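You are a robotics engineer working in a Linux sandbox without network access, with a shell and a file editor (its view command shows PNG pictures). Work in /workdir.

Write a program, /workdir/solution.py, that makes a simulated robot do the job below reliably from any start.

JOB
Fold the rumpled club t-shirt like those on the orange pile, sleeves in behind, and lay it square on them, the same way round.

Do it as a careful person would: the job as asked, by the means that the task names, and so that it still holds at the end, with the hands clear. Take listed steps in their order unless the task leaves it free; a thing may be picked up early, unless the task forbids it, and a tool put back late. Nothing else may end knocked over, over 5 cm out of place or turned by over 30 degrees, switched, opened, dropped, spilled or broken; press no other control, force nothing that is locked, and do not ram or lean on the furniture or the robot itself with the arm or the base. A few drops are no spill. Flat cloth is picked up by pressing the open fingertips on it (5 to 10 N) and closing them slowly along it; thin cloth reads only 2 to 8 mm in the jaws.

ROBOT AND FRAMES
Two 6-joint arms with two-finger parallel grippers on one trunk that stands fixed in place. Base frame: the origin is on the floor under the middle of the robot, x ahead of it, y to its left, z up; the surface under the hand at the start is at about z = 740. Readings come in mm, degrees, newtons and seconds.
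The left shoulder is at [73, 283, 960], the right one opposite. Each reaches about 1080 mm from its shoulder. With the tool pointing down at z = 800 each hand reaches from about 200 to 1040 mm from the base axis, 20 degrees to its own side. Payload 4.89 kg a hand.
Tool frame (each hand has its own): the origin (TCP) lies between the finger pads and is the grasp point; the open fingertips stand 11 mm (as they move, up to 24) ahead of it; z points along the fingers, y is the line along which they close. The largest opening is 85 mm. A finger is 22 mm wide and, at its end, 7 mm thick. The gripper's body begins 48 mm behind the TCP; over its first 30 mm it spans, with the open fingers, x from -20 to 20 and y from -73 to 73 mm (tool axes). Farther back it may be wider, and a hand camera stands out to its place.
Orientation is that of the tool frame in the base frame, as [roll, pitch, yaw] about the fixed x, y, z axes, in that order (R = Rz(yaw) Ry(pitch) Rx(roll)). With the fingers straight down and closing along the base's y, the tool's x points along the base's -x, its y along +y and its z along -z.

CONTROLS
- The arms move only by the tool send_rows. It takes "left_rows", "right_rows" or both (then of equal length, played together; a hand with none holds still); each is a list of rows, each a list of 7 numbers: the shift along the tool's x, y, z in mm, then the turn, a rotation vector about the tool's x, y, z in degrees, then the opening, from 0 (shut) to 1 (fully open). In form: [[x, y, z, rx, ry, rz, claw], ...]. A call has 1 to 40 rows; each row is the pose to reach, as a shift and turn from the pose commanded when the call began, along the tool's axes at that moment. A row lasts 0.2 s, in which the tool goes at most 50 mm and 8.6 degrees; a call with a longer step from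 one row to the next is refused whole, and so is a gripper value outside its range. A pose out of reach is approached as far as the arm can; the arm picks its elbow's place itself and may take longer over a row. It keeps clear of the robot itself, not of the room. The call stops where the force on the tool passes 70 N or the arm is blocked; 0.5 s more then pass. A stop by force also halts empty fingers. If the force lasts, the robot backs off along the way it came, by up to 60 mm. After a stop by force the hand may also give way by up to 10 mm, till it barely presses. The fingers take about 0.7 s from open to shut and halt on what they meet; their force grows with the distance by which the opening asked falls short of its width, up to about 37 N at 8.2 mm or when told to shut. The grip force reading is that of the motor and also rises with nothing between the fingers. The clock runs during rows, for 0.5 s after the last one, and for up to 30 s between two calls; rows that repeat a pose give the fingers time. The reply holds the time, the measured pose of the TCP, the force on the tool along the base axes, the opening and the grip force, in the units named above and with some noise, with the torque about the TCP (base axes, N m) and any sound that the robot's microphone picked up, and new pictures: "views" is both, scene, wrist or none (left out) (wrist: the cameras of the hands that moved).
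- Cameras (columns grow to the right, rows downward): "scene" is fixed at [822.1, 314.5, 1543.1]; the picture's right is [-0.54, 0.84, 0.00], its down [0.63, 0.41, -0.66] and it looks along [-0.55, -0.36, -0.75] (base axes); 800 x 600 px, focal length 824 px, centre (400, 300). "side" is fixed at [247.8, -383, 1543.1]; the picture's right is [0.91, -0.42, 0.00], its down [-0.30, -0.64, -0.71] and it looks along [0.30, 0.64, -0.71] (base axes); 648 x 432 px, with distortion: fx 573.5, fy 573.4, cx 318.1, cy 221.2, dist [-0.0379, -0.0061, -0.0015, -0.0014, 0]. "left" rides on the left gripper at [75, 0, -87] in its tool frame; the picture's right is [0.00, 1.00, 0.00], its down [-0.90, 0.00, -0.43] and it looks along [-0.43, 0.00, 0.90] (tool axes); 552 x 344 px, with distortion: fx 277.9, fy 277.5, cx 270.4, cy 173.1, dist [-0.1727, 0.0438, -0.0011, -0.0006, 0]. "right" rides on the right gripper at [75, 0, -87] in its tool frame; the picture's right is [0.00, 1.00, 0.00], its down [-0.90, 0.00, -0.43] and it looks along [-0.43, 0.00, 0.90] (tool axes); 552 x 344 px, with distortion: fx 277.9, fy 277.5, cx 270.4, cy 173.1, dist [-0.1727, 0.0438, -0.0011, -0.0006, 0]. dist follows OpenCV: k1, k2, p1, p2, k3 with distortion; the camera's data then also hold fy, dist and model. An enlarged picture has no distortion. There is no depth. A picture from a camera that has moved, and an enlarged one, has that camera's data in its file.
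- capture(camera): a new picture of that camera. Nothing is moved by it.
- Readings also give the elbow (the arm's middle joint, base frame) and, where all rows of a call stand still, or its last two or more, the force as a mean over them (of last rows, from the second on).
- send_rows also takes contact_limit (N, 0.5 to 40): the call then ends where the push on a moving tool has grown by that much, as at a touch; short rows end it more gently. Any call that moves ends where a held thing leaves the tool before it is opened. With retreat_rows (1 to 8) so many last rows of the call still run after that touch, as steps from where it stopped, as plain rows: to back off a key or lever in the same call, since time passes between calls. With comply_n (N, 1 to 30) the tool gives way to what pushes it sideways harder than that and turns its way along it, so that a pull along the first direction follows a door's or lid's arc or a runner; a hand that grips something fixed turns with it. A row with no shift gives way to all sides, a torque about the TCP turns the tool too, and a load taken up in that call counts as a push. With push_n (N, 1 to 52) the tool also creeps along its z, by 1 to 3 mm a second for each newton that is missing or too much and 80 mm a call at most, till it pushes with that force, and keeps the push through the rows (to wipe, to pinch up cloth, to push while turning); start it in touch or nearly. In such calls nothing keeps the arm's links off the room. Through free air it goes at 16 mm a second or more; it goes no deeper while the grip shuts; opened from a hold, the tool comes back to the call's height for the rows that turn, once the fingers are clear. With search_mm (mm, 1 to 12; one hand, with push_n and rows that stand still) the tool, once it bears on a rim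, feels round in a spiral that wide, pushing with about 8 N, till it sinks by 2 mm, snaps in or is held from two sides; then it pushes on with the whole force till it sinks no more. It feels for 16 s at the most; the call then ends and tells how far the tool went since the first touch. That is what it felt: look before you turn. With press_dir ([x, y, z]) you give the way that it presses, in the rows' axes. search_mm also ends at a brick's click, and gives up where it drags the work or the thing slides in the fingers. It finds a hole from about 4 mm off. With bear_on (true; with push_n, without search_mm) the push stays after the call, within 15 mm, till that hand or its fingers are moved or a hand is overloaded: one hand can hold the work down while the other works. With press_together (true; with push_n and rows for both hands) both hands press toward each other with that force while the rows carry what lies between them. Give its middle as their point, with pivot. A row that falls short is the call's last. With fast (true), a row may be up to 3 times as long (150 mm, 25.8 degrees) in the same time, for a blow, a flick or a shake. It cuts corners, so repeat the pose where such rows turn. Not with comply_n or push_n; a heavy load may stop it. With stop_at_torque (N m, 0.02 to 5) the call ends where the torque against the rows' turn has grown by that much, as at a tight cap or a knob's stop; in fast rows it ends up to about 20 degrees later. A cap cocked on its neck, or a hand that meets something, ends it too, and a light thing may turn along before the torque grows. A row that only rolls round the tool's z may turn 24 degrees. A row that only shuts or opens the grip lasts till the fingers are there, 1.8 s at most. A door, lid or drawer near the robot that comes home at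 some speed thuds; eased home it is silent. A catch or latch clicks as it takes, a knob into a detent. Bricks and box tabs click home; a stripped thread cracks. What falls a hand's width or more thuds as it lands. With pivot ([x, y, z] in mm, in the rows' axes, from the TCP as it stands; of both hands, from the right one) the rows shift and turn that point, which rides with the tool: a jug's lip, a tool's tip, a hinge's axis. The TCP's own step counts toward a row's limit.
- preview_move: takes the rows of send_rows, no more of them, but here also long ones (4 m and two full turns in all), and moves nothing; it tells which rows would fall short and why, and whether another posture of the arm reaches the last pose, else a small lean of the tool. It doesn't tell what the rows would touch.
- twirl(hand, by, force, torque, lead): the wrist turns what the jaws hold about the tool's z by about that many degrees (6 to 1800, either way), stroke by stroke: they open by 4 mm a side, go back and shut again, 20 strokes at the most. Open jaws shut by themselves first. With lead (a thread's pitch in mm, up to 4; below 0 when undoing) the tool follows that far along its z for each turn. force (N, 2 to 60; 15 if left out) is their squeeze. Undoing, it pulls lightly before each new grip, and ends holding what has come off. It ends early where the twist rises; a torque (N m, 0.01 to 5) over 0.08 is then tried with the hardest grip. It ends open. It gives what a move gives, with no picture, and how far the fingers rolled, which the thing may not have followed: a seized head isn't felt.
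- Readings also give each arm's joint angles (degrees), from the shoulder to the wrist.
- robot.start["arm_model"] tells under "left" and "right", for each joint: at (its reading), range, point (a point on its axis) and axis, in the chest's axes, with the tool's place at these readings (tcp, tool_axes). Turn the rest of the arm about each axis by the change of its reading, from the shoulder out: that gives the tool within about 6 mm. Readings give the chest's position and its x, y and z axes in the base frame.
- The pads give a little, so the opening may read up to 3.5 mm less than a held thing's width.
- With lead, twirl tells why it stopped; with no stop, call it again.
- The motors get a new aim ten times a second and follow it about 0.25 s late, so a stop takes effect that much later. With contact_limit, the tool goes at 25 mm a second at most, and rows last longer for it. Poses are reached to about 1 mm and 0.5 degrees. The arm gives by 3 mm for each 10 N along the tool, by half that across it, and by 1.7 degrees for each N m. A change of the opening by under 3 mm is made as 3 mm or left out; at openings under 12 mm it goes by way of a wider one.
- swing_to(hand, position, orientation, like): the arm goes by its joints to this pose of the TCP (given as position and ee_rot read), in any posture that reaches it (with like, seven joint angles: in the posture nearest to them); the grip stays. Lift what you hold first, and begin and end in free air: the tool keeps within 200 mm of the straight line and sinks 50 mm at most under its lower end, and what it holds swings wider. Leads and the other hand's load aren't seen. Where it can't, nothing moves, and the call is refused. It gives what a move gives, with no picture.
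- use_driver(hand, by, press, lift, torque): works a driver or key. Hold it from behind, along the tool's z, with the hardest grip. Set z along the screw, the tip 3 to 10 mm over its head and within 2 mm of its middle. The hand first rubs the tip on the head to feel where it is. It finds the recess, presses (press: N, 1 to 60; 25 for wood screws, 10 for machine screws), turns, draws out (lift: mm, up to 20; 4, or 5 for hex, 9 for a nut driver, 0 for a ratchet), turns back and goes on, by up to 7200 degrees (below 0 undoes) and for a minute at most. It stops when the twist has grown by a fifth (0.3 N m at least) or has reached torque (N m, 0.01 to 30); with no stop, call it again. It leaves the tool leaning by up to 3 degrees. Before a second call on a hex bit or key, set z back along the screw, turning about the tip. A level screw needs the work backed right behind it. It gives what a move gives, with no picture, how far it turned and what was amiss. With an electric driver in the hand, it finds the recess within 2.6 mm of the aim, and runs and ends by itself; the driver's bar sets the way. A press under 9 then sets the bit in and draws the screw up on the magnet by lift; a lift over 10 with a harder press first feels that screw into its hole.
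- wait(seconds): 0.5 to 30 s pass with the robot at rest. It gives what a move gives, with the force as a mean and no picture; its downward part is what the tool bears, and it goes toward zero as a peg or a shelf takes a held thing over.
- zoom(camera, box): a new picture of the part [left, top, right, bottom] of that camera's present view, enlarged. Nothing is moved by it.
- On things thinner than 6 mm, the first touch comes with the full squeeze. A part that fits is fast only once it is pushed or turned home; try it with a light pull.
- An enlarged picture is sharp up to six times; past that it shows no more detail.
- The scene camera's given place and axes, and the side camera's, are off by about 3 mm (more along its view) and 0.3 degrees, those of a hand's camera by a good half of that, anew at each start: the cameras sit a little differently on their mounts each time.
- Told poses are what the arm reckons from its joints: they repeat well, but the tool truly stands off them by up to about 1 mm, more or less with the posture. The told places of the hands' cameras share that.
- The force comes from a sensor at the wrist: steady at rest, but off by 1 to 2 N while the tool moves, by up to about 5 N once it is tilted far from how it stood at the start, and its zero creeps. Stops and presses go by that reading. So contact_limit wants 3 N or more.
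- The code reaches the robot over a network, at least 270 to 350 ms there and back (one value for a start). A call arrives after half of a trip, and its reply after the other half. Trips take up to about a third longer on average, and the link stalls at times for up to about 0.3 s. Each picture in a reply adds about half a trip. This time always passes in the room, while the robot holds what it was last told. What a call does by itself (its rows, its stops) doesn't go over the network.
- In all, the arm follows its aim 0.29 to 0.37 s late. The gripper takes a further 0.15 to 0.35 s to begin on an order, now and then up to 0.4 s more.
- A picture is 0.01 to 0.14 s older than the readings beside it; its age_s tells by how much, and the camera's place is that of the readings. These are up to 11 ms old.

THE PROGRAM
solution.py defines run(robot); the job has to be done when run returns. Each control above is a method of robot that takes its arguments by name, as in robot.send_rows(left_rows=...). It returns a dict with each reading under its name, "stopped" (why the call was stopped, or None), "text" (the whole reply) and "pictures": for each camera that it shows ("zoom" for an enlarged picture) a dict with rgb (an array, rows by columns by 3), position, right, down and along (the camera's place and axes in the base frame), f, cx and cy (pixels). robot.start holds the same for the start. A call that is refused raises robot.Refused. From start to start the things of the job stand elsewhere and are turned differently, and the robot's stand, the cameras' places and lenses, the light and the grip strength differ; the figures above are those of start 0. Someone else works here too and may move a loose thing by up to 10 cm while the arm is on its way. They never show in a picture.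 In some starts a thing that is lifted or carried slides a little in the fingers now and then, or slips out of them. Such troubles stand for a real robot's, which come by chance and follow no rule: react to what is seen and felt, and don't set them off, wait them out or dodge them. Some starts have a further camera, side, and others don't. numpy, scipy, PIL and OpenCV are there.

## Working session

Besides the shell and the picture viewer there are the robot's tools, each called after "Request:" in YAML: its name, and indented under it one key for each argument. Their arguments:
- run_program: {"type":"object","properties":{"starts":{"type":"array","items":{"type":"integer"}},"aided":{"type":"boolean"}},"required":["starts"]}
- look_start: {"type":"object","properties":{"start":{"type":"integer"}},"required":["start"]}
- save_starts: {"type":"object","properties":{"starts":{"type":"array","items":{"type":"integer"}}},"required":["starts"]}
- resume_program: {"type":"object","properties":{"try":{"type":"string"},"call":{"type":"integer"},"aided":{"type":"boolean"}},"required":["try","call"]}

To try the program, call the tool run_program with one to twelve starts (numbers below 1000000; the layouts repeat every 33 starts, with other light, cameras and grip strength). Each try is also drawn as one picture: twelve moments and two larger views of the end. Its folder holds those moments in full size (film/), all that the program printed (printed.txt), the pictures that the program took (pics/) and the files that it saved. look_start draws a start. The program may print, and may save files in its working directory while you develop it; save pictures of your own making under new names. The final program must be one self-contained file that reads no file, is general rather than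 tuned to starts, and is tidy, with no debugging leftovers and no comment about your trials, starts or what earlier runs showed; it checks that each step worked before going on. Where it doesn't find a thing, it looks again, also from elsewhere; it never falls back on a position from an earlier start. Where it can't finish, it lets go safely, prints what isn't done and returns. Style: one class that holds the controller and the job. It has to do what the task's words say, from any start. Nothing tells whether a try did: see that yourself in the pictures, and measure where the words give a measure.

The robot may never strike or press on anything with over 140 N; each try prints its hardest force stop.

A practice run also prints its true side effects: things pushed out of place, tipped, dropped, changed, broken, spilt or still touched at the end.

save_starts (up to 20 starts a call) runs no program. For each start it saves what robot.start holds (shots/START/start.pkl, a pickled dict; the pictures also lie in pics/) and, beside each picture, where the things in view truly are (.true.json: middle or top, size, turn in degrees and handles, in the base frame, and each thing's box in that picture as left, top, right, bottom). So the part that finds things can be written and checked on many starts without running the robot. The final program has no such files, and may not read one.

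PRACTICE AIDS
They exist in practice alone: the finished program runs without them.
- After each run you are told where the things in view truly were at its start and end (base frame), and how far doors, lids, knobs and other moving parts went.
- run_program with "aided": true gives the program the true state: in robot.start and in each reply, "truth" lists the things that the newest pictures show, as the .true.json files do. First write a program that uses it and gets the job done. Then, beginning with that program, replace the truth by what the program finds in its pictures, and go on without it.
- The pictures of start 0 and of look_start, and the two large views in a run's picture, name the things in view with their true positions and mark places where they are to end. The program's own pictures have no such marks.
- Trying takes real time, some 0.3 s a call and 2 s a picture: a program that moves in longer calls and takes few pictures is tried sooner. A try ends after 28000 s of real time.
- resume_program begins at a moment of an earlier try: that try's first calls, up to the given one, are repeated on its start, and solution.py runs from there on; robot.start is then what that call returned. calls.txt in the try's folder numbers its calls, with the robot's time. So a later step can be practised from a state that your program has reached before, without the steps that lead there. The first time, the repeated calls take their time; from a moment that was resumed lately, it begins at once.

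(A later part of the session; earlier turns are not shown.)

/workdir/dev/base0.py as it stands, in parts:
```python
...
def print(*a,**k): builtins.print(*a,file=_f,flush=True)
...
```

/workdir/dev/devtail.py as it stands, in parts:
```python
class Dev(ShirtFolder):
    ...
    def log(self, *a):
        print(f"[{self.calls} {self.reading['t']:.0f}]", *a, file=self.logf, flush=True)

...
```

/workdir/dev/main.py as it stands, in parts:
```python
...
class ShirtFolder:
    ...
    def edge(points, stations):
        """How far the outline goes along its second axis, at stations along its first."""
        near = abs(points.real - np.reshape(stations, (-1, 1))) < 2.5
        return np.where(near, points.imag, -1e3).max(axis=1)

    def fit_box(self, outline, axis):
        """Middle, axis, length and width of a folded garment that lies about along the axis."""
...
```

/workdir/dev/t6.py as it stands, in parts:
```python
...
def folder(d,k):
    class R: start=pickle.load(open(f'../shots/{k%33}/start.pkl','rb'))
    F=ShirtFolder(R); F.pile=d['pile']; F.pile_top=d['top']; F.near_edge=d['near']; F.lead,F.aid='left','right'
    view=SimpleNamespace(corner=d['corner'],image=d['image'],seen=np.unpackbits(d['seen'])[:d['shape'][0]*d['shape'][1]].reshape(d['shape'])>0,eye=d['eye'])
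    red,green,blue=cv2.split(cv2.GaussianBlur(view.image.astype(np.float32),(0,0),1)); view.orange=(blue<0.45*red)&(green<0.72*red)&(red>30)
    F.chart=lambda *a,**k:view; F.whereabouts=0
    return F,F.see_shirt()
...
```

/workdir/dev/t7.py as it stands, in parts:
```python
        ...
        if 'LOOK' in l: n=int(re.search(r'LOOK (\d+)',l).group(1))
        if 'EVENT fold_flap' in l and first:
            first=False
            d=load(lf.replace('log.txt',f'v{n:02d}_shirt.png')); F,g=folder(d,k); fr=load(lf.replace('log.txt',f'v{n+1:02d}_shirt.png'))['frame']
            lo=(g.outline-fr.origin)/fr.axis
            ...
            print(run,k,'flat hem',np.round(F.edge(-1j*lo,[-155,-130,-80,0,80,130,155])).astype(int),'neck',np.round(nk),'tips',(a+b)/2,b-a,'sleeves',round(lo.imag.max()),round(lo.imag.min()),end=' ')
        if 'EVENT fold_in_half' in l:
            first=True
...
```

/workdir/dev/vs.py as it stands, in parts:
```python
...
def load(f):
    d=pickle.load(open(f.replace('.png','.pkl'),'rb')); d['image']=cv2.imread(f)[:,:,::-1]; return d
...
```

View /workdir/pics/b.png

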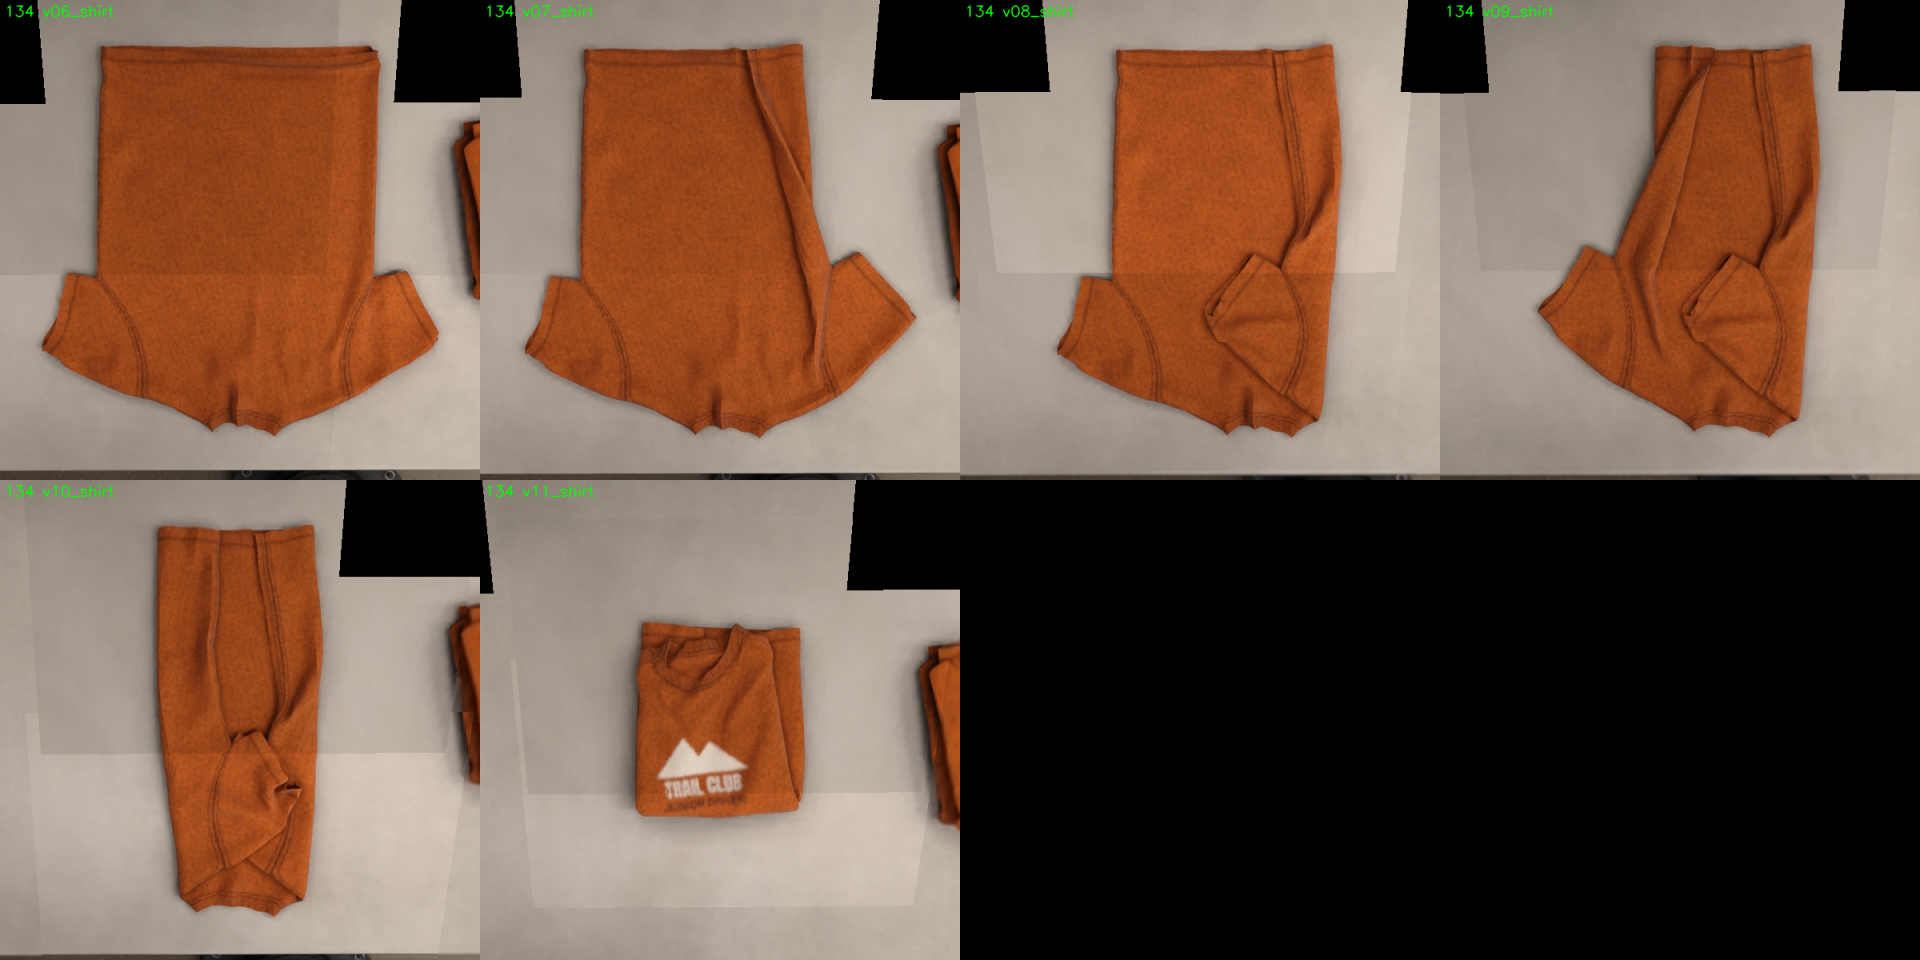

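View /workdir/pics/a.png

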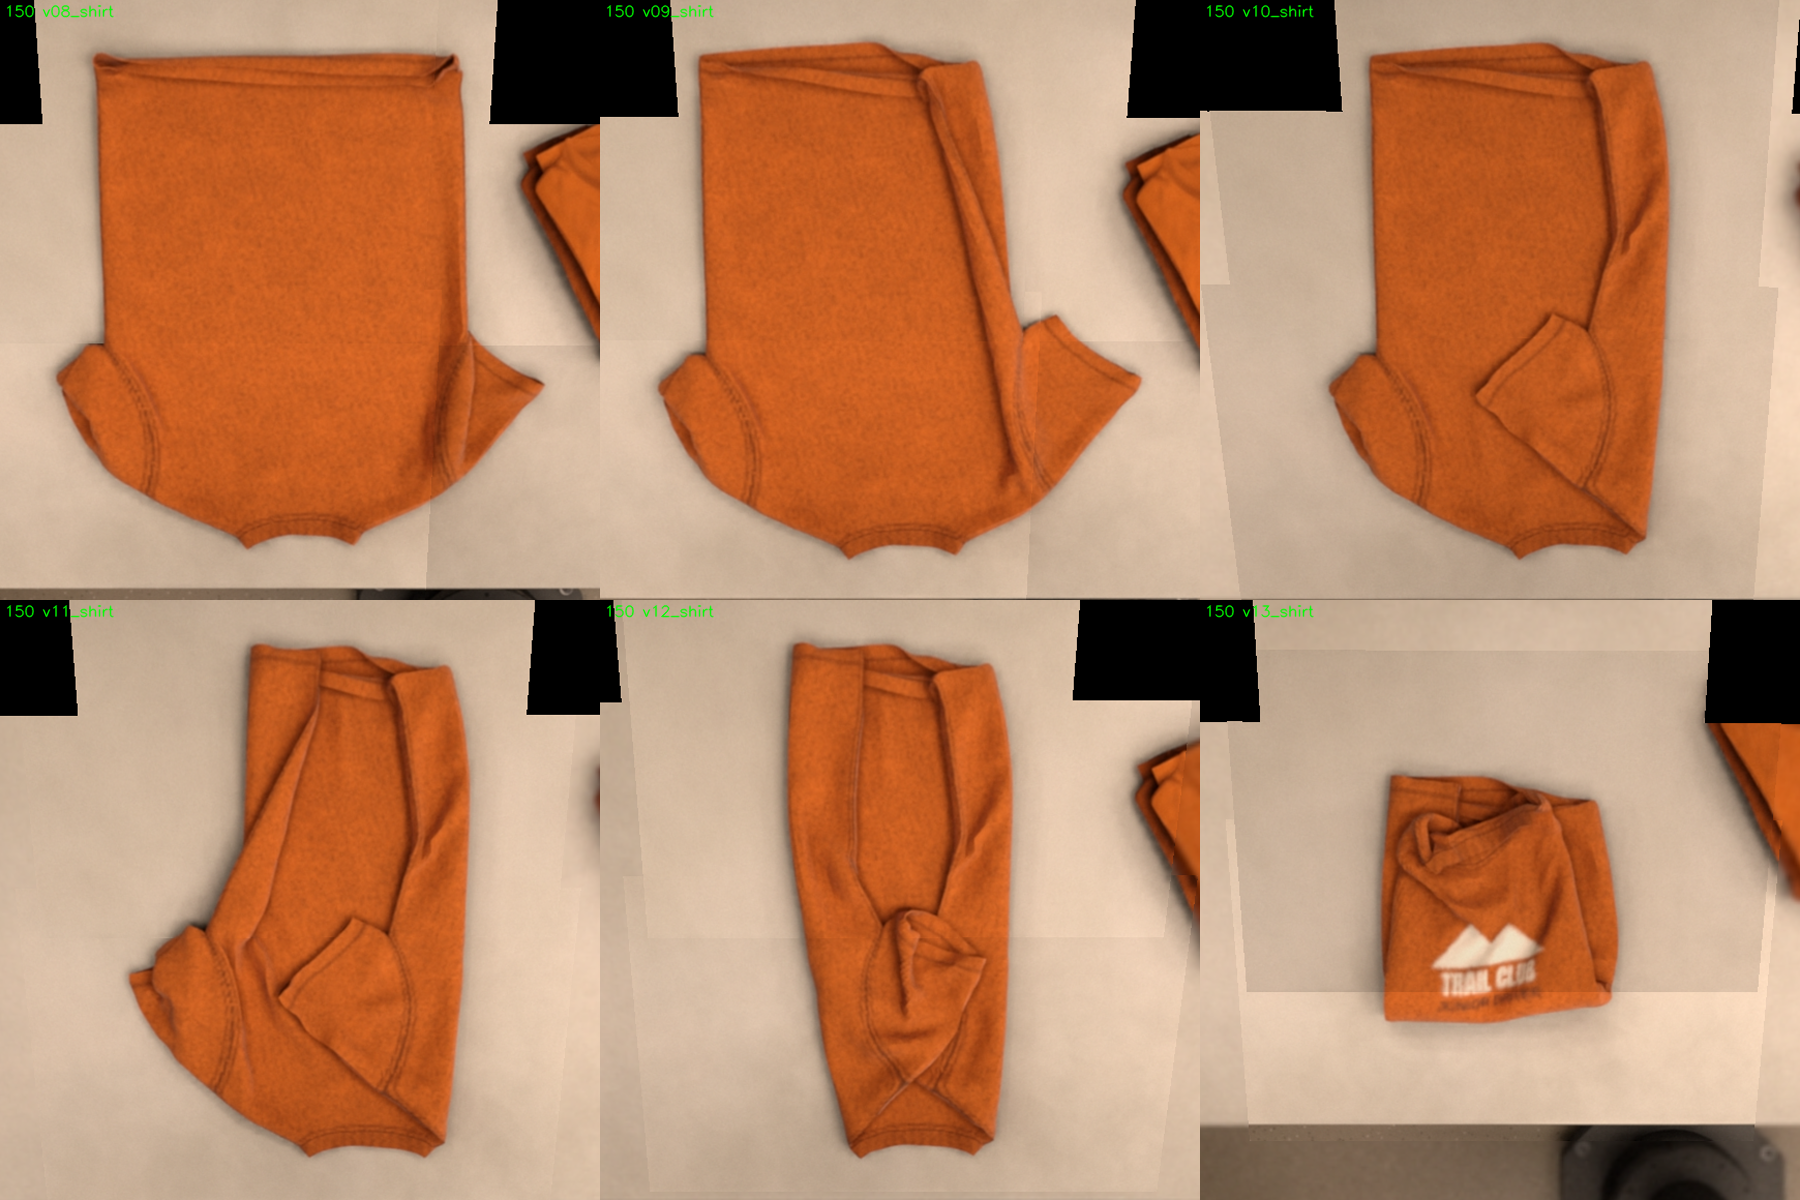

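```bash
cd /workdir/dev; for k in 147 180 133 142 134; do echo == $k; grep -m1 -A16 "EVENT toss" ../runs/019_start$k/log.txt | cut -c1-230; done; cat t6.py | head -40; cat layouts.json | head -c 1500
```

```text
== 147
[44 35] EVENT toss
[47 46]   play 18   | l [872, 295, 868, 138, 6, -5] w51.5 g0 F[0, -1, 0] | r [695, 288, 869, 52, -8, -11] w51.1 g0 F[0, 0, 0]
[49 48]   play 2   | l [872, 292, 793, 138, 6, -5] w51.5 g0 F[0, -1, 0] | r [697, 288, 793, 52, -7, -8] w51.1 g0 F[0, 0, 0]
[50 52]   play 3 {'contact_limit': 14}  | l [871, 293, 738, 138, 6, -6] w51.9 g0 F[-1, -1, 3] | r [698, 288, 743, 52, -7, -9] w51.9 g1 F[-1, -2, 9]
[51 55]   play 10 {'push_n': 6}  | l [889, 311, 742, 138, 6, -5] w6.6 g23 F[-4, -4, 7] | r [717, 272, 746, 52, -7, -9] w6.6 g20 F[-2, 2, 5]
[54 63]   play 33   | l [452, 414, 1277, -89, 0, 0] w5.9 g20 F[2, -12, 0] | r [455, 249, 1278, 90, -8, -15] w6.2 g19 F[-2, 12, -1]
[56 65]   play 5 {'contact_limit': 3.5} stopped in row 1 (right hand): the force on the tool changed | l [451, 420, 1278, -89, 0, 0] w5.9 g20 F[1, -6, 0] | r [454, 242, 1278, 90, -8, -15] w5.9 g19 F[-2, 6, 0]
[59 68]   play 6 {'fast': True}  | l [443, 418, 1318, -90, 0, 0] w5.9 g20 F[2, -6, -1] | r [444, 245, 1317, 90, -11, -19] w5.9 g18 F[0, 6, 0]
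[61 74]   play 20   | l [853, 421, 758, -90, 10, 0] w5.9 g20 F[-2, -8, 5] | r [855, 246, 759, 90, -20, -26] w5.9 g17 F[-2, 6, 2]
[62 76]   play 4   | l [854, 424, 757, -90, 10, 0] w31.6 g0 F[0, 0, 2] | r [857, 244, 761, 90, -21, -26] w32.0 g0 F[0, 0, 1]
[64 79]   play 4   | l [889, 423, 869, -90, 0, 0] w32.0 g0 F[0, 0, 0] | r [874, 217, 870, 90, -26, -21] w32.0 g0 F[1, 0, 1]
[66 84]   play 13   | l [656, 341, 1265, 0, 11, 0] w84.6 g0 F[0, -1, -1] | r [692, -72, 1130, 0, 10, 0] w85.0 g0 F[0, 0, 0]
[71 84] pile True (695.1-16.6j) 24.1 227 202 5131 779.8 [([696.0, -17.0, 771.0], -66.0), ([704.0, -8.0, 750.0], -68.0)]
[74 89]   play 2   | l [718, 366, 1265, 0, 2, 0] w84.6 g0 F[0, 0, 0] | r [689, -72, 1130, 0, 10, 0] w85.0 g0 F[0, 0, 0]
[77 89] LOOK 5 (33305, True, None) [{'name': 'orange t-shirt', 'centre': [829.0, 371.0, 766.0], 'top_z': 847.0, 'own_corners': [[753.0, 257.0, 753.0], [735.0, 357.0, 742.0], [728.0, 419.0, 743.0], [702.0, 371.0, 747.0]], 'lies_ope
[77 89]   body None packet None edge 243
[77 89] EVENT toss
== 180
[44 39] EVENT toss
[47 51]   play 18   | l [873, 299, 868, 137, 6, -6] w51.3 g0 F[0, -1, 0] | r [697, 293, 868, 52, -9, -11] w51.3 g0 F[1, 0, 1]
[49 53]   play 2   | l [873, 297, 793, 137, 6, -6] w51.3 g0 F[0, 0, 0] | r [696, 293, 793, 52, -7, -9] w51.3 g0 F[0, 0, 2]
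[50 56]   play 3 {'contact_limit': 14}  | l [872, 296, 739, 137, 6, -6] w51.7 g1 F[-1, -1, 4] | r [696, 293, 742, 52, -8, -9] w51.7 g1 F[-1, -1, 8]
[51 60]   play 10 {'push_n': 6}  | l [890, 314, 742, 137, 6, -5] w7.2 g17 F[-2, -2, 7] | r [715, 278, 746, 52, -8, -10] w8.0 g21 F[-1, 3, 7]
[54 68]   play 33   | l [452, 415, 1276, -89, 0, 1] w6.5 g14 F[4, -18, 0] | r [453, 247, 1277, 90, -8, -15] w7.2 g20 F[-3, 19, 0]
[56 70]   play 5 {'contact_limit': 3.5} stopped in row 1 (right hand): the force on the tool changed | l [451, 419, 1276, -90, 0, 0] w6.8 g15 F[1, -1, -1] | r [453, 243, 1278, 90, -8, -15] w4.2 g8 F[0, 2, -1]
[59 74]   play 6 {'fast': True}  | l [451, 412, 1322, -90, 0, 0] w6.8 g15 F[0, -2, 0] | r [452, 243, 1320, 90, -12, -19] w4.2 g8 F[0, 2, 2]
[61 79]   play 20   | l [861, 415, 752, -90, 10, 0] w6.8 g16 F[-2, -1, 6] | r [864, 248, 754, 90, -24, -26] w4.2 g8 F[0, 1, 1]
[62 81]   play 4   | l [862, 416, 753, -90, 10, 0] w31.5 g0 F[0, -1, 0] | r [864, 249, 757, 90, -24, -26] w31.9 g0 F[2, 0, 0]
[64 84]   play 4   | l [898, 416, 870, -90, 0, 0] w31.9 g0 F[0, 0, 0] | r [876, 215, 870, 90, -27, -21] w31.9 g0 F[2, 0, 1]
[66 89]   play 13   | l [656, 341, 1264, 0, 11, 0] w85.1 g0 F[0, 0, 0] | r [690, -73, 1131, 0, 10, 0] w84.7 g0 F[0, 1, 0]
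[71 89] pile True (695.1-18.3j) 24.0 226 201 5204 781.9 [([696.0, -17.0, 771.0], -66.0), ([704.0, -8.0, 750.0], -68.0)]
[74 95]   play 2   | l [727, 391, 1266, 0, -2, 0] w85.1 g0 F[0, 0, 0] | r [689, -73, 1131, 0, 10, 0] w84.7 g0 F[0, 1, 0]
[78 95] LOOK 5 (43812, True, None) [{'name': 'orange t-shirt', 'centre': [883.0, 393.0, 763.0], 'top_z': 812.0, 'own_corners': [[744.0, 300.0, 744.0], [761.0, 467.0, 742.0], [827.0, 467.0, 741.0], [779.0, 459.0, 753.0]], 'lies_ope
[78 95]   body None packet None edge 266
[78 95] EVENT toss
== 133
[40 26] EVENT toss
[43 36]   play 16   | l [448, 148, 867, -15, -8, 2] w52.4 g0 F[0, 0, 1] | r [623, 22, 868, 119, 4, -7] w52.0 g0 F[-1, 0, 0]
[45 37]   play 2   | l [448, 148, 793, -14, -8, 2] w52.4 g0 F[0, 0, 0] | r [624, 22, 793, 119, 4, -7] w52.0 g0 F[0, 0, 0]
[46 40]   play 3 {'contact_limit': 14}  | l [449, 149, 738, -15, -8, 2] w52.4 g0 F[-1, -2, 3] | r [623, 22, 738, 119, 4, -7] w52.0 g1 F[0, 0, 2]
[47 44]   play 10 {'push_n': 6}  | l [442, 124, 742, -14, -8, 2] w4.0 g38 F[-1, 3, 6] | r [646, 33, 742, 119, 4, -7] w6.8 g23 F[-2, -1, 5]
[50 49]   play 16   | l [299, 172, 1277, -90, 0, 0] w4.0 g38 F[0, -2, 0] | r [300, -53, 1276, 90, -1, 0] w6.4 g22 F[0, 0, 0]
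[52 53]   play 4 {'contact_limit': 3.5} stopped in row 2 (right hand): the force on the tool changed | l [299, 215, 1280, -90, 0, 0] w4.0 g38 F[0, -3, 0] | r [299, -96, 1277, 90, 0, 0] w6.4 g22 F[0, 3, -2]
[55 56]   play 6 {'fast': True}  | l [301, 212, 1320, -90, 0, 0] w4.0 g38 F[0, -3, 0] | r [301, -92, 1320, 90, 0, 0] w6.4 g22 F[0, 2, -1]
[57 61]   play 19   | l [707, 211, 751, -90, 10, 0] w4.0 g38 F[-1, -2, 0] | r [708, -93, 751, 90, 10, 0] w6.4 g21 F[-1, 2, -1]
[58 63]   play 4   | l [708, 212, 753, -90, 10, 0] w32.0 g0 F[-1, 0, 1] | r [708, -93, 754, 90, 10, 0] w32.5 g0 F[-1, 0, 0]
[60 65]   play 4   | l [743, 212, 870, -90, 0, 0] w32.0 g0 F[-2, 0, 0] | r [743, -94, 870, 90, 0, 0] w32.5 g0 F[0, 0, 0]
[62 69]   play 12   | l [534, 60, 1265, 0, 14, 0] w84.8 g0 F[-1, 0, 0] | r [502, -374, 1131, 0, 14, 0] w85.2 g0 F[-1, 0, -1]
[67 69] pile True (473.3-376.8j) 0.9 229 204 5348 778.5 [([477.0, -376.0, 771.0], -89.0), ([486.0, -372.0, 750.0], -91.0)]
[71 69] LOOK 5 (124966, True, np.complex128(662.6590788502497+0.9735289685486037j)) [{'name': 'orange t-shirt', 'centre': [597.0, 34.0, 748.0], 'top_z': 784.0, 'own_corners': [[439.0, 262.0, 753.0], [324.0, -46.0, 748.0], [550.0, 
[71 69]   body None packet None edge 116
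[75 78]   play 15   | l [434, 243, 869, -113, -3, 1] w39.6 g0 F[0, 0, 0] | r [327, -31, 868, 85, -3, 0] w39.6 g0 F[0, 0, -1]
[77 80]   play 2   | l [434, 244, 794, -112, -3, 1] w39.6 g0 F[0, 0, 0] | r [327, -31, 794, 84, -3, 0] w39.6 g0 F[0, 0, 0]
== 142
[40 27] EVENT toss
[43 35]   play 12   | l [546, 361, 868, -17, -8, 2] w52.4 g0 F[0, 0, 0] | r [723, 250, 867, 18, -12, -4] w52.4 g0 F[-1, 0, 0]
[45 38]   play 2   | l [547, 361, 793, -17, -8, 2] w52.4 g0 F[0, 0, 0] | r [726, 250, 794, 17, -13, -4] w52.4 g0 F[-1, 0, 0]
[46 41]   play 3 {'contact_limit': 14}  | l [548, 362, 738, -17, -8, 2] w52.4 g0 F[0, 0, 2] | r [725, 250, 741, 17, -12, -4] w52.8 g1 F[0, 0, 4]
[47 44]   play 10 {'push_n': 6}  | l [540, 338, 741, -17, -8, 2] w4.4 g24 F[1, 3, 5] | r [716, 274, 744, 18, -12, -4] w8.8 g24 F[0, -2, 6]
[50 49]   play 16   | l [344, 298, 1277, -90, 0, 0] w4.0 g24 F[0, -2, -1] | r [342, 110, 1276, 90, 0, 0] w7.2 g21 F[-1, 2, 0]
[52 51]   play 5 {'contact_limit': 3.5} stopped in row 1 (left hand): the force on the tool changed  | l [344, 312, 1278, -90, 0, 0] w4.0 g24 F[0, -3, -1] | r [344, 96, 1277, 90, 0, -1] w7.2 g21 F[0, 2, 0]
[55 55]   play 6 {'fast': True}  | l [344, 309, 1321, -90, 0, 0] w4.0 g24 F[0, -2, -1] | r [342, 99, 1321, 90, 0, 0] w7.2 g21 F[-1, 3, -1]
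[57 60]   play 19   | l [751, 307, 750, -90, 10, 0] w4.0 g24 F[-1, -2, 0] | r [750, 98, 750, 90, 10, 0] w7.2 g21 F[-2, 3, 2]
[58 62]   play 4   | l [751, 307, 753, -90, 10, 0] w32.0 g0 F[-1, 0, -1] | r [751, 98, 752, 90, 10, 0] w32.4 g0 F[0, 0, 0]
[60 64]   play 4   | l [787, 308, 869, -90, 0, 0] w32.0 g0 F[0, 0, -1] | r [786, 98, 870, 90, -1, -1] w32.4 g0 F[-1, 0, 0]
[62 67]   play 12   | l [579, 203, 1266, 0, 14, 0] w84.8 g0 F[0, 0, 0] | r [592, -217, 1131, 0, 14, 0] w84.8 g0 F[-2, 0, 0]
[67 67] pile True (563.3-217.4j) -3.6 230 204 5199 776.8 [([566.0, -214.0, 771.0], -93.0), ([575.0, -214.0, 750.0], -96.0)]
[71 67] LOOK 5 (90376, True, None) [{'name': 'orange t-shirt', 'centre': [638.0, 152.0, 754.0], 'top_z': 797.0, 'own_corners': [[465.0, 351.0, 742.0], [406.0, 125.0, 751.0], [616.0, 60.0, 749.0], [749.0, 278.0, 747.0]], 'lies_open
[71 67]   body None packet None edge 88
[75 76]   play 14   | l [463, 331, 869, -105, -3, 1] w40.4 g0 F[0, 0, 0] | r [400, 149, 869, 88, -3, 0] w40.0 g0 F[-1, 0, 1]
[77 78]   play 2   | l [464, 332, 794, -104, -3, 0] w40.4 g0 F[0, 0, 0] | r [402, 150, 795, 87, -3, 0] w40.0 g0 F[0, 0, 1]
== 134
[40 30] EVENT toss
[43 39]   play 9   | l [573, 237, 868, -9, -8, 1] w51.9 g0 F[0, 0, 0] | r [764, 146, 865, 26, -3, -2] w51.9 g0 F[0, 0, 0]
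[45 41]   play 2   | l [574, 236, 792, -9, -8, 1] w51.9 g0 F[0, 0, 0] | r [765, 148, 792, 26, -2, -1] w51.9 g0 F[0, 0, 1]
[46 44]   play 3 {'contact_limit': 14}  | l [574, 236, 739, -9, -8, 1] w51.9 g0 F[-1, 0, 1] | r [764, 148, 739, 26, -1, -1] w52.4 g2 F[0, 0, 6]
[47 48]   play 10 {'push_n': 6}  | l [570, 212, 741, -9, -8, 1] w4.8 g42 F[-1, 4, 7] | r [753, 170, 743, 26, -2, 0] w7.9 g26 F[2, -2, 5]
[50 54]   play 16   | l [398, 329, 1279, -90, 0, 0] w4.4 g43 F[-1, -1, -1] | r [396, 144, 1279, 89, 0, 0] w7.3 g22 F[0, 1, 0]
[52 56]   play 5 {'contact_limit': 3.5} stopped in row 1 (left hand): the force on the tool changed  | l [399, 343, 1278, -90, 0, 0] w4.4 g43 F[-1, -2, 0] | r [397, 127, 1279, 90, 0, 0] w7.3 g23 F[0, 3, 0]
[55 60]   play 11 {'fast': True}  | l [396, 340, 1320, -90, 0, 0] w4.4 g43 F[0, -2, -1] | r [395, 130, 1320, 90, -3, -4] w7.3 g23 F[0, 2, 0]
[57 65]   play 20   | l [804, 339, 752, -90, 10, 0] w4.4 g43 F[-1, -2, 1] | r [806, 127, 754, 90, 0, -7] w7.3 g23 F[-2, 2, 3]
[58 68]   play 4   | l [804, 339, 755, -90, 10, 0] w32.3 g0 F[0, 0, 0] | r [808, 127, 755, 90, 0, -7] w32.3 g0 F[-1, 0, 0]
[60 70]   play 4   | l [839, 340, 870, -90, 0, 0] w32.3 g0 F[-1, 0, 0] | r [842, 127, 870, 90, -12, -8] w32.3 g0 F[-1, 0, 1]
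[62 74]   play 13   | l [625, 242, 1264, 0, 13, 0] w85.1 g0 F[0, -1, 0] | r [714, -156, 1130, 0, 14, 0] w85.1 g0 F[0, 1, 0]
[67 74] pile True (681.3-156j) 5.1 231 204 5615 773.2 [([682.0, -155.0, 771.0], -85.0), ([694.0, -147.0, 750.0], -87.0)]
[71 74] LOOK 5 (121693, True, np.complex128(754.3752968840705+159.24753377634275j)) [{'name': 'orange t-shirt', 'centre': [687.0, 184.0, 750.0], 'top_z': 793.0, 'own_corners': [[546.0, 418.0, 745.0], [410.0, 128.0, 749.0], [650.0,
[71 74]   body (5.91, 405, -22, True) packet None edge 50
[75 85]   play 17   | l [537, 397, 870, -124, -2, 2] w40.5 g0 F[0, 0, 0] | r [417, 134, 869, 71, -3, 1] w40.0 g0 F[0, 0, 1]
[77 86]   play 2   | l [538, 398, 795, -124, -3, 2] w40.5 g0 F[-1, 0, 0] | r [418, 135, 794, 71, -3, 1] w40.0 g0 F[0, 0, 1]
import sys,re
from vs import *
from main import *
def folder(d,k):
    class R: start=pickle.load(open(f'../shots/{k%33}/start.pkl','rb'))
    F=ShirtFolder(R); F.pile=d['pile']; F.pile_top=d['top']; F.near_edge=d['near']; F.lead,F.aid='left','right'
    view=SimpleNamespace(corner=d['corner'],image=d['image'],seen=np.unpackbits(d['seen'])[:d['shape'][0]*d['shape'][1]].reshape(d['shape'])>0,eye=d['eye'])
    red,green,blue=cv2.split(cv2.GaussianBlur(view.image.astype(np.float32),(0,0),1)); view.orange=(blue<0.45*red)&(green<0.72*red)&(red>30)
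    F.chart=lambda *a,**k:view; F.whereabouts=0
    return F,F.see_shirt()
if __name__=='__main__':
  ims=[];lab=[]
  for run in sys.argv[1].split(','):
    for lf in sorted(glob.glob(f'../runs/{run}_start*/log.txt')):
        k=int(lf.split('start')[1].split('/')[0]); held=[]; n=None; first=True
        for l in open(lf):
            if 'LOOK' in l: n=int(re.search(r'LOOK (\d+)',l).group(1))
            if re.search(r'play 4 ',l) and re.search(r' w(3\d|2\d)\.',l):
                h=[complex(*eval(p)[:2]) for p in re.findall(r'\| [lr] (\[[^\]]*\])',l) if eval(p)[2]<800]
                held=h or held
            if 'EVENT toss' in l:
                if first != (sys.argv[2]=='first'): first=False; continue
                d=load(lf.replace('log.txt',f'v{n:02d}_shirt.png')); F,sh=folder(d,k); F.last_held=held; first=False
                tips=list(F.tips(sh)); ch=[g for g in F.toss_choices(tips) if F.stances(g)]
                c=sh.middle; H=int(sys.argv[3]); im=crop(d,c,H); px=lambda p:(int(H+c.imag-p.imag),int(H+c.real-p.real))
                for t in tips: cv2.circle(im,px(t.tip),7,(255,0,0) if t.held_before else (0,255,0),2); cv2.putText(im,str(int(t.merit)),px(t.tip),0,H/400,(255,255,255),2)
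                for g,col in zip(ch[:2][::-1],((0,0,255),(0,255,255))):
                    p=[px(t.tip) for t in g.values()]; cv2.line(im,p[0],p[-1],col,3 if len(p)==2 else 20)
                ims.append(cv2.resize(im,(240,240),interpolation=cv2.INTER_AREA)); lab.append(f'{run} {k} {n}')
  save('../pics/a.png',montage(ims,8,lab))
{"0": {"near": 210, "left": 656, "pile": [430.0, -277.0], "yaw": -68.0, "heap": [500.0, -5.0], "key": [529.1, 328.5, 1103.7]}, "1": {"near": 204, "left": 650, "pile": [477.0, -376.0], "yaw": -89.0, "heap": [534.0, 68.0], "key": [589.8, 267.9, 1045.9]}, "2": {"near": 212, "left": 804, "pile": [682.0, -155.0], "yaw": -85.0, "heap": [665.0, 166.0], "key": [548.1, 456.1, 1040.1]}, "3": {"near": 204, "left": 548, "pile": [437.0, -427.0], "yaw": -98.0, "heap": [486.0, -82.0], "key": [606.9, 137.9, 1039.6]}, "4": {"near": 306, "left": 650, "pile": [527.0, -395.0], "yaw": -82.0, "heap": [645.0, 58.0], "key": [630.0, 282.4, 1002.7]}, "5": {"near": 208, "left": 600, "pile": [442.0, -366.0], "yaw": -94.0, "heap": [471.0, -42.0], "key": [526.5, 192.3, 1085.4]}, "6": {"near": 208, "left": 648, "pile": [550.0, -370.0], "yaw": -80.0, "heap": [510.0, 107.0], "key": [529.6, 308.7, 1014.9]}, "7": {"near": 208, "left": 648, "pile": [457.0, -344.0], "yaw": -68.0, "heap": [518.0, -10.0], "key": [541.8, 321.2, 1046.6]}, "8": {"near": 256, "left": 598, "pile": [530.0, -318.0], "yaw": -100.0, "heap": [607.0, -55.0], "key": [535.4, 165.5, 1014.5]}, "9": {"near": 204, "left": 748, "pile": [559.0, -252.0], "yaw": -58.0, "heap": [523.0, 169.0], "key": [501.5, 450.9, 1062.7]}, "10": {"near": 204, "left": 848, "pile": [566.0, -214.0], "yaw": -93.0, "heap": [630.0, 278.0], "key": [455.2, 386.6, 1057.5]}, "11": {"near": 256, "left": 602, "pile": [450.0, -385.0], "yaw": -97.0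, "heap": [552.0, -52.0], "key": 
```

```bash
cd /workdir/dev; cat > t11.py <<'E'
import sys,re
from t6 import *
for run in sys.argv[1].split(','):
  for lf in sorted(glob.glob(f'../runs/{run}_start*/log.txt')):
    k=int(lf.split('start')[1].split('/')[0]); n=None; nf=0
    lines=open(lf).read().split('\n')
    for i,l in enumerate(lines):
        if 'LOOK' in l: n=int(re.search(r'LOOK (\d+)',l).group(1))
        if 'EVENT fold_flap' in l: nf+=1
        if 'EVENT fold_in_half' in l:
          try:
            d=load(lf.replace('log.txt',f'v{n:02d}_shirt.png')); F,g=folder(d,k); fr=d['frame']
            s=F.fit_box(g.outline,fr.axis); lo=(g.outline-s.middle)/s.axis
            mid=lambda lo,st:(F.edge(lo,st)-F.edge(lo.conj(),st))/2
            half=lambda lo,st:(F.edge(lo,st)+F.edge(lo.conj(),st))/2
            c=lo.real.max()
            tr=lambda d:[t for t in d['truth'] if not t['name'].startswith('folded')][0]
            key=[x for x in tr(d) if 'top_edge' in x or 'edge' in x][0]
            col=(complex(*tr(d)[key][:2])-s.middle)/s.axis
            d2=load(lf.replace('log.txt',f'v{n+1:02d}_shirt.png')); F2,g2=folder(d2,k); lo2=(g2.outline-s.middle)/s.axis
            col2=(complex(*tr(d2)[key][:2])-s.middle)/s.axis
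            ps=[[eval(p) for p in re.findall(r'\| [lr] (\[[^\]]*\])',x)] for x in lines[i+1:i+12] if re.search(r'play 18 ',x)][0]
            hm=((complex(*ps[0][:2])+complex(*ps[1][:2]))/2-s.middle)/s.axis
            h0=lo2.real.min()
            print(run,k,k%33,nf,'shoulder half',half(lo,c-np.array([90,70,50.])).round(),'mid',(-mid(lo,c-np.array([70.,50]))).round(),'hem',(-mid(lo,[lo.real.min()+30])).round(),'collar',round(-col.imag),'| pull',round(h0-lo.real.min()),'hands',round(-hm.imag),'hem',(-mid(lo2,[h0+30,h0+200])).round(),'collar',round(-col2.imag),'leanR',ps[1][4:6])
          except Exception as e: print(run,k,'err',e)
          nf=0
E
python3 t11.py 016,017,018,019
```

```text
018 109 err list index out of range
018 117 err list index out of range
018 66 err list index out of range
018 68 err list index out of range
018 68 err list index out of range
018 69 err list index out of range
018 74 err list index out of range
018 76 err list index out of range
018 77 err list index out of range
018 84 err list index out of range
019 133 err list index out of range
019 134 err list index out of range
019 136 err list index out of range
019 139 err list index out of range
019 142 err list index out of range
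019 144 err list index out of range
019 146 err list index out of range
019 147 err list index out of range
019 148 err list index out of range
019 149 err list index out of range
019 150 err list index out of range
019 180 err list index out of range
```

```bash
cd /workdir/dev; grep -m1 "LOOK 8" ../runs/019_start133/log.txt; python3 -c "
import pickle
d=pickle.load(open('../runs/019_start133/v08_shirt.pkl','rb')); print(d['truth'])"; ls ../runs | head -50
```

```text
[152 178] LOOK 8 (85222, True, None) [{'name': 'orange t-shirt', 'centre': [541.0, 44.0, 748.0], 'top_z': 770.0, 'own_corners': [[792.0, 87.0, 752.0], [786.0, 24.0, 749.0], [410.0, 78.0, 761.0], [447.0, -34.0, 753.0]], 'lies_open': 0.47, 'neck': [320.0, 37.0, 742.0]}]
[{'name': 'orange t-shirt', 'centre': [541.0, 44.0, 748.0], 'corners': [[331.0, 114.0, 751.0], [330.0, -49.0, 750.0], [798.0, -32.0, 750.0], [794.0, 148.0, 742.0]], 'top_z': 770.0, 'own_corners': [[792.0, 87.0, 752.0], [786.0, 24.0, 749.0], [410.0, 78.0, 761.0], [447.0, -34.0, 753.0]], 'lies_open': 0.47, 'neck': [320.0, 37.0, 742.0]}, {'name': 'folded orange t-shirt', 'centre': [477.0, -376.0, 771.0], 'size': [215.0, 244.0, 21.0], 'yaw': -89.0, 'tilt': 0, 'foot_top_z': [761.0, 781.0]}, {'name': 'folded orange t-shirt', 'centre': [486.0, -372.0, 750.0], 'size': [215.0, 244.0, 21.0], 'yaw': -91.0, 'tilt': 0, 'foot_top_z': [738.0, 762.0]}]
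002_start0
003_start0
003_start1
003_start3
003_start7
004_start0
005_start0
006_start0
007_start0
008_start0
008_start1
008_start12
008_start13
008_start15
008_start16
008_start18
008_start3
008_start5
008_start6
008_start7
008_start9
009_start0
009_start1
009_start15
009_start16
009_start18
009_start2
009_start3
009_start4
009_start5
009_start6
009_start8
009_start9
010_start0
010_start1
010_start2
010_start3
010_start4
010_start5
011_start0
011_start1
011_start10
011_start11
011_start13
011_start15
011_start17
011_start18
011_start2
011_start3
011_start7
```

```bash
cd /workdir/dev; sed -i "s/key=\[x for x.*/key='neck'/" t11.py; python3 t11.py 013,014,015,016,017,018,019 | grep -v err
```

```text
014 12 12 2 shoulder half [84. 85. 85.] mid [-0.  2.] hem [-2.] collar -8 | pull 1 hands 0 hem [-2. -0.] collar -8 leanR [10, 0]
014 16 16 2 shoulder half [89. 88. 83.] mid [-2.  0.] hem [0.] collar 1 | pull -3 hands 0 hem [ 0. -0.] collar -2 leanR [10, 0]
014 19 19 2 shoulder half [85. 85. 85.] mid [5. 7.] hem [5.] collar 26 | pull 6 hands 0 hem [8. 4.] collar 9 leanR [10, 0]
014 2 2 2 shoulder half [80. 77. 74.] mid [3. 5.] hem [10.] collar -9 | pull 1 hands 1 hem [11. -4.] collar 17 leanR [0, -8]
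014 4 4 2 shoulder half [86. 84. 84.] mid [-1. -0.] hem [-4.] collar -11 | pull 3 hands 0 hem [-5. -0.] collar -8 leanR [10, 0]
014 5 5 2 shoulder half [91. 88. 85.] mid [-2. -4.] hem [-2.] collar -13 | pull -3 hands 1 hem [-2. -1.] collar -5 leanR [10, 0]
014 6 6 2 shoulder half [89. 88. 86.] mid [-3. -4.] hem [-3.] collar 0 | pull 0 hands 1 hem [-5.  1.] collar 2 leanR [10, 0]
014 9 9 2 shoulder half [89. 87. 85.] mid [1. 2.] hem [-1.] collar -5 | pull 2 hands -1 hem [ 0. -0.] collar -4 leanR [10, 1]
015 35 2 3 shoulder half [94. 89. 80.] mid [ 9. 14.] hem [2.] collar 0 | pull 27 hands 0 hem [ 8. -7.] collar 22 leanR [2, -5]
015 37 4 2 shoulder half [91. 90. 88.] mid [-2. -2.] hem [1.] collar 9 | pull -2 hands 0 hem [ 1. -5.] collar 15 leanR [10, 1]
015 40 7 2 shoulder half [88. 86. 82.] mid [-3. -3.] hem [-1.] collar -4 | pull 2 hands -1 hem [-2. -2.] collar -2 leanR [10, -1]
015 43 10 4 shoulder half [88. 85. 84.] mid [-1. -1.] hem [-1.] collar 9 | pull 1 hands 0 hem [-0. -4.] collar 6 leanR [3, -5]
015 45 12 3 shoulder half [83. 83. 79.] mid [3. 1.] hem [9.] collar 9 | pull 3 hands 0 hem [ 9. -5.] collar 13 leanR [10, 1]
015 46 13 2 shoulder half [83. 83. 81.] mid [-0. -0.] hem [-1.] collar -13 | pull 1 hands 0 hem [-1. -3.] collar -10 leanR [10, 0]
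015 46 13 2 shoulder half [84. 84. 84.] mid [-1. -2.] hem [-4.] collar -23 | pull -5 hands 0 hem [-2.  3.] collar -18 leanR [10, -1]
015 47 14 2 shoulder half [85. 83. 82.] mid [-2. -0.] hem [-2.] collar -9 | pull -6 hands 0 hem [-2. -1.] collar 1 leanR [9, -1]
015 49 16 2 shoulder half [85. 82. 79.] mid [2. 3.] hem [1.] collar 4 | pull 2 hands 0 hem [-0.  0.] collar 13 leanR [10, 0]
015 50 17 2 shoulder half [89. 89. 89.] mid [2. 4.] hem [-3.] collar 4 | pull 1 hands -1 hem [-4.  1.] collar -6 leanR [3, -4]
015 51 18 4 shoulder half [85. 81. 78.] mid [3. 4.] hem [2.] collar 0 | pull 198 hands 0 hem [-14. -11.] collar 12 leanR [4, -6]
015 52 19 2 shoulder half [86. 86. 86.] mid [-1. -0.] hem [-4.] collar -18 | pull -9 hands -1 hem [-4. -2.] collar -13 leanR [10, 0]
018 109 10 3 shoulder half [88. 86. 83.] mid [2. 2.] hem [-5.] collar 6 | pull -3 hands 0 hem [-6.  1.] collar 14 leanR [3, -6]
018 117 18 4 shoulder half [87. 83. 78.] mid [3. 4.] hem [-1.] collar 12 | pull 214 hands -1 hem [6. 4.] collar 14 leanR [5, -6]
018 66 0 2 shoulder half [82. 81. 79.] mid [-1. -0.] hem [-2.] collar 6 | pull 3 hands 0 hem [-3. -1.] collar 9 leanR [10, 0]
018 68 2 3 shoulder half [83. 82. 79.] mid [0. 2.] hem [-5.] collar 9 | pull 65 hands -1 hem [-21.  -9.] collar 5 leanR [4, -5]
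018 68 2 3 shoulder half [82. 79. 77.] mid [-0.  1.] hem [-7.] collar -3 | pull 71 hands -1 hem [1. 6.] collar 1 leanR [4, -5]
018 69 3 2 shoulder half [85. 84. 83.] mid [-0.  1.] hem [0.] collar 7 | pull 2 hands 0 hem [ 1. -4.] collar 0 leanR [10, 1]
018 74 8 2 shoulder half [83. 81. 78.] mid [3. 5.] hem [2.] collar 16 | pull 1 hands 0 hem [ 1. -1.] collar 22 leanR [10, 1]
018 76 10 3 shoulder half [87. 84. 79.] mid [0. 0.] hem [-7.] collar 5 | pull 3 hands 1 hem [-7. -0.] collar 0 leanR [2, -6]
018 77 11 2 shoulder half [85. 84. 81.] mid [2. 4.] hem [4.] collar 5 | pull 2 hands 1 hem [ 3. -1.] collar 12 leanR [10, 1]
018 84 18 4 shoulder half [80. 77. 73.] mid [1. 1.] hem [-2.] collar 9 | pull 198 hands 0 hem [-4. -1.] collar 12 leanR [5, -5]
019 133 1 2 shoulder half [85. 84. 83.] mid [ 0. -0.] hem [-2.] collar 8 | pull -7 hands 0 hem [-4.  1.] collar 10 leanR [10, 1]
019 134 2 4 shoulder half [85. 82. 80.] mid [-1. -1.] hem [1.] collar 6 | pull 71 hands 0 hem [-17. -12.] collar 10 leanR [3, -5]
019 136 4 2 shoulder half [88. 86. 85.] mid [-1. -1.] hem [-4.] collar 9 | pull 3 hands -1 hem [-6. -2.] collar 11 leanR [10, 0]
019 139 7 2 shoulder half [77. 76. 75.] mid [1. 1.] hem [1.] collar -2 | pull 1 hands 0 hem [1. 0.] collar 20 leanR [10, 1]
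019 142 10 3 shoulder half [83. 80. 77.] mid [2. 3.] hem [-5.] collar 4 | pull 1 hands -1 hem [-5.  1.] collar 9 leanR [3, -4]
019 144 12 2 shoulder half [89. 87. 83.] mid [-1.  0.] hem [2.] collar 4 | pull -2 hands -1 hem [2. 3.] collar 0 leanR [10, 0]
019 146 14 2 shoulder half [82. 83. 81.] mid [0. 2.] hem [-3.] collar 7 | pull 2 hands 0 hem [-1. -0.] collar 4 leanR [8, 0]
019 148 16 2 shoulder half [89. 87. 85.] mid [-1. -2.] hem [-2.] collar 14 | pull 0 hands -1 hem [-3. -2.] collar 10 leanR [10, 1]
019 149 17 2 shoulder half [88. 87. 87.] mid [-0. -0.] hem [-2.] collar 6 | pull 0 hands -1 hem [-2. -1.] collar 7 leanR [8, -1]
019 150 18 4 shoulder half [84. 80. 77.] mid [-1. -1.] hem [2.] collar 4 | pull 203 hands 0 hem [ -4. -12.] collar -10 leanR [3, -8]
019 180 15 6 shoulder half [74. 72. 69.] mid [-2. -5.] hem [-9.] collar -13 | pull 182 hands 0 hem [-5.  5.] collar -11 leanR [4, -6]
```

```bash
cd /workdir/dev; cat > t12.py <<'E'
import sys,re,pickle,glob,numpy as np
for run in sys.argv[1].split(','):
  for lf in sorted(glob.glob(f'../runs/{run}_start*/log.txt')):
    k=int(lf.split('start')[1].split('/')[0]); n=None
    for l in open(lf):
        if 'LOOK' in l: n=int(re.search(r'LOOK (\d+)',l).group(1))
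        if 'EVENT square' in l:
            d=pickle.load(open(lf.replace('log.txt',f'v{n+3:02d}_end.pkl'),'rb'))
            d0=pickle.load(open(lf.replace('log.txt',f'v03_pile.pkl'),'rb'))
            t=[t for t in d['truth'] if not t['name'].startswith('folded')][0]
            p=max((t for t in d0['truth'] if t['name'].startswith('folded')),key=lambda t:t['centre'][2])
            ax=np.exp(1j*np.radians(p['yaw']+90)); c=complex(*p['centre'][:2])
            f=lambda q:(complex(*q[:2])-c)/ax
            s=lambda z:f'{z.real:4.0f},{z.imag:4.0f}'
            print(run,k,l.split()[-1],'centre',s(f(t['centre'])),'| corners',' '.join(s(f(q)) for q in t['corners']),'| neck',s(f(t['neck'])),t['neck'][2],'top',t['top_z'],'| hem',' '.join(s(f(q)) for q in t['own_corners'][:2]))
E
python3 t12.py 018,019
```

```text
018 109 True centre    1,   1 | corners -105, -95  124,-110  128, 108  -98,  96 | neck  110,  -0 788.0 top 823.0 | hem  117,  58  129, -53
018 117 True centre   -8,   1 | corners -109, 102 -111, -95  120, -95  119, 102 | neck  108,  10 792.0 top 816.0 | hem  108,  25   92, -46
018 66 True centre    1,   4 | corners -107,  91 -108, -89  120, -95  126, 107 | neck  112,  -0 789.0 top 817.0 | hem  131,  41  126, -32
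018 68 False centre   -2,   2 | corners -105,  92  -97, -99  122,-114  124, 110 | neck  106,  32 791.0 top 814.0 | hem  132,  49  128, -62
018 68 True centre   -6,  -4 | corners -107,  91 -109, -93  118,-104  126,  92 | neck  107,  -0 788.0 top 819.0 | hem  126,  28  117, -30
018 69 True centre    3,   6 | corners -108, -83  125, -80  121, 106 -107,  88 | neck  111,  13 796.0 top 816.0 | hem  114,  30  115, -27
018 74 True centre   -4,   4 | corners -107, -91  115, -91  131,  91 -105,  97 | neck  116,  10 797.0 top 820.0 | hem  119,  30  107, -28
018 76 True centre   -1,   6 | corners -105, -97  122, -98  123, 109 -106,  95 | neck  115,  15 789.0 top 823.0 | hem  120,  43  108, -43
018 77 True centre   -2,   5 | corners -109, -87  117,-110  131, 116 -104,  96 | neck  107,   1 789.0 top 822.0 | hem  138,  49  118, -76
018 84 True centre  -11,   6 | corners -117,  93 -112, -91  122, -99  119, 122 | neck  101,  20 788.0 top 817.0 | hem  126,  76  117, -53
019 133 True centre   -9,   3 | corners -116,  87 -107, -89  106,-107  112, 103 | neck  105,  14 790.0 top 815.0 | hem  117,  39  113, -38
019 134 True centre   -9,   4 | corners -106, 105 -108, -96  111,-114  133,  98 | neck   94,  24 789.0 top 815.0 | hem  137,  35  115, -62
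019 136 True centre   -3,   7 | corners -108,  96 -105, -87  112,-103  125, 105 | neck  105,  27 793.0 top 818.0 | hem  133,  44  130, -48
019 139 True centre   -1,   3 | corners -110,  77 -103, -88  111, -98  115, 104 | neck  111,  19 790.0 top 815.0 | hem  127,  45  122, -30
019 142 True centre    0,  -3 | corners  -98,-102  121,-108  124,  99 -105,  89 | neck  116,  13 787.0 top 815.0 | hem  129,  41  106, -51
019 144 True centre   -5,   6 | corners -108,  93 -101, -95  120, -99  119, 111 | neck  114,  16 788.0 top 818.0 | hem  111,  56  118, -45
019 146 True centre   -3,   5 | corners -107, -86  116,-104  128,  99 -109,  90 | neck  112,   9 794.0 top 822.0 | hem  134,  44  125, -45
019 147 False centre  -10,  10 | corners -111, 103 -109, -84  103,-112  125, 112 | neck  111,  38 797.0 top 823.0 | hem  120,  82   89, -85
019 148 True centre   -7,   2 | corners -114, -94  114,-101  126,  88 -114,  96 | neck  110,  16 798.0 top 826.0 | hem  121,  37   94, -45
019 149 True centre   -1,   2 | corners -110, -94  114,-102  127,  99 -110,  94 | neck  115,   6 791.0 top 821.0 | hem  118,  23  100, -54
019 180 False centre    2,   1 | corners  -99,  75  -94, -93  117, -83  109, 112 | neck  121,  17 781.0 top 827.0 | hem  114,  61  110, -23
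```

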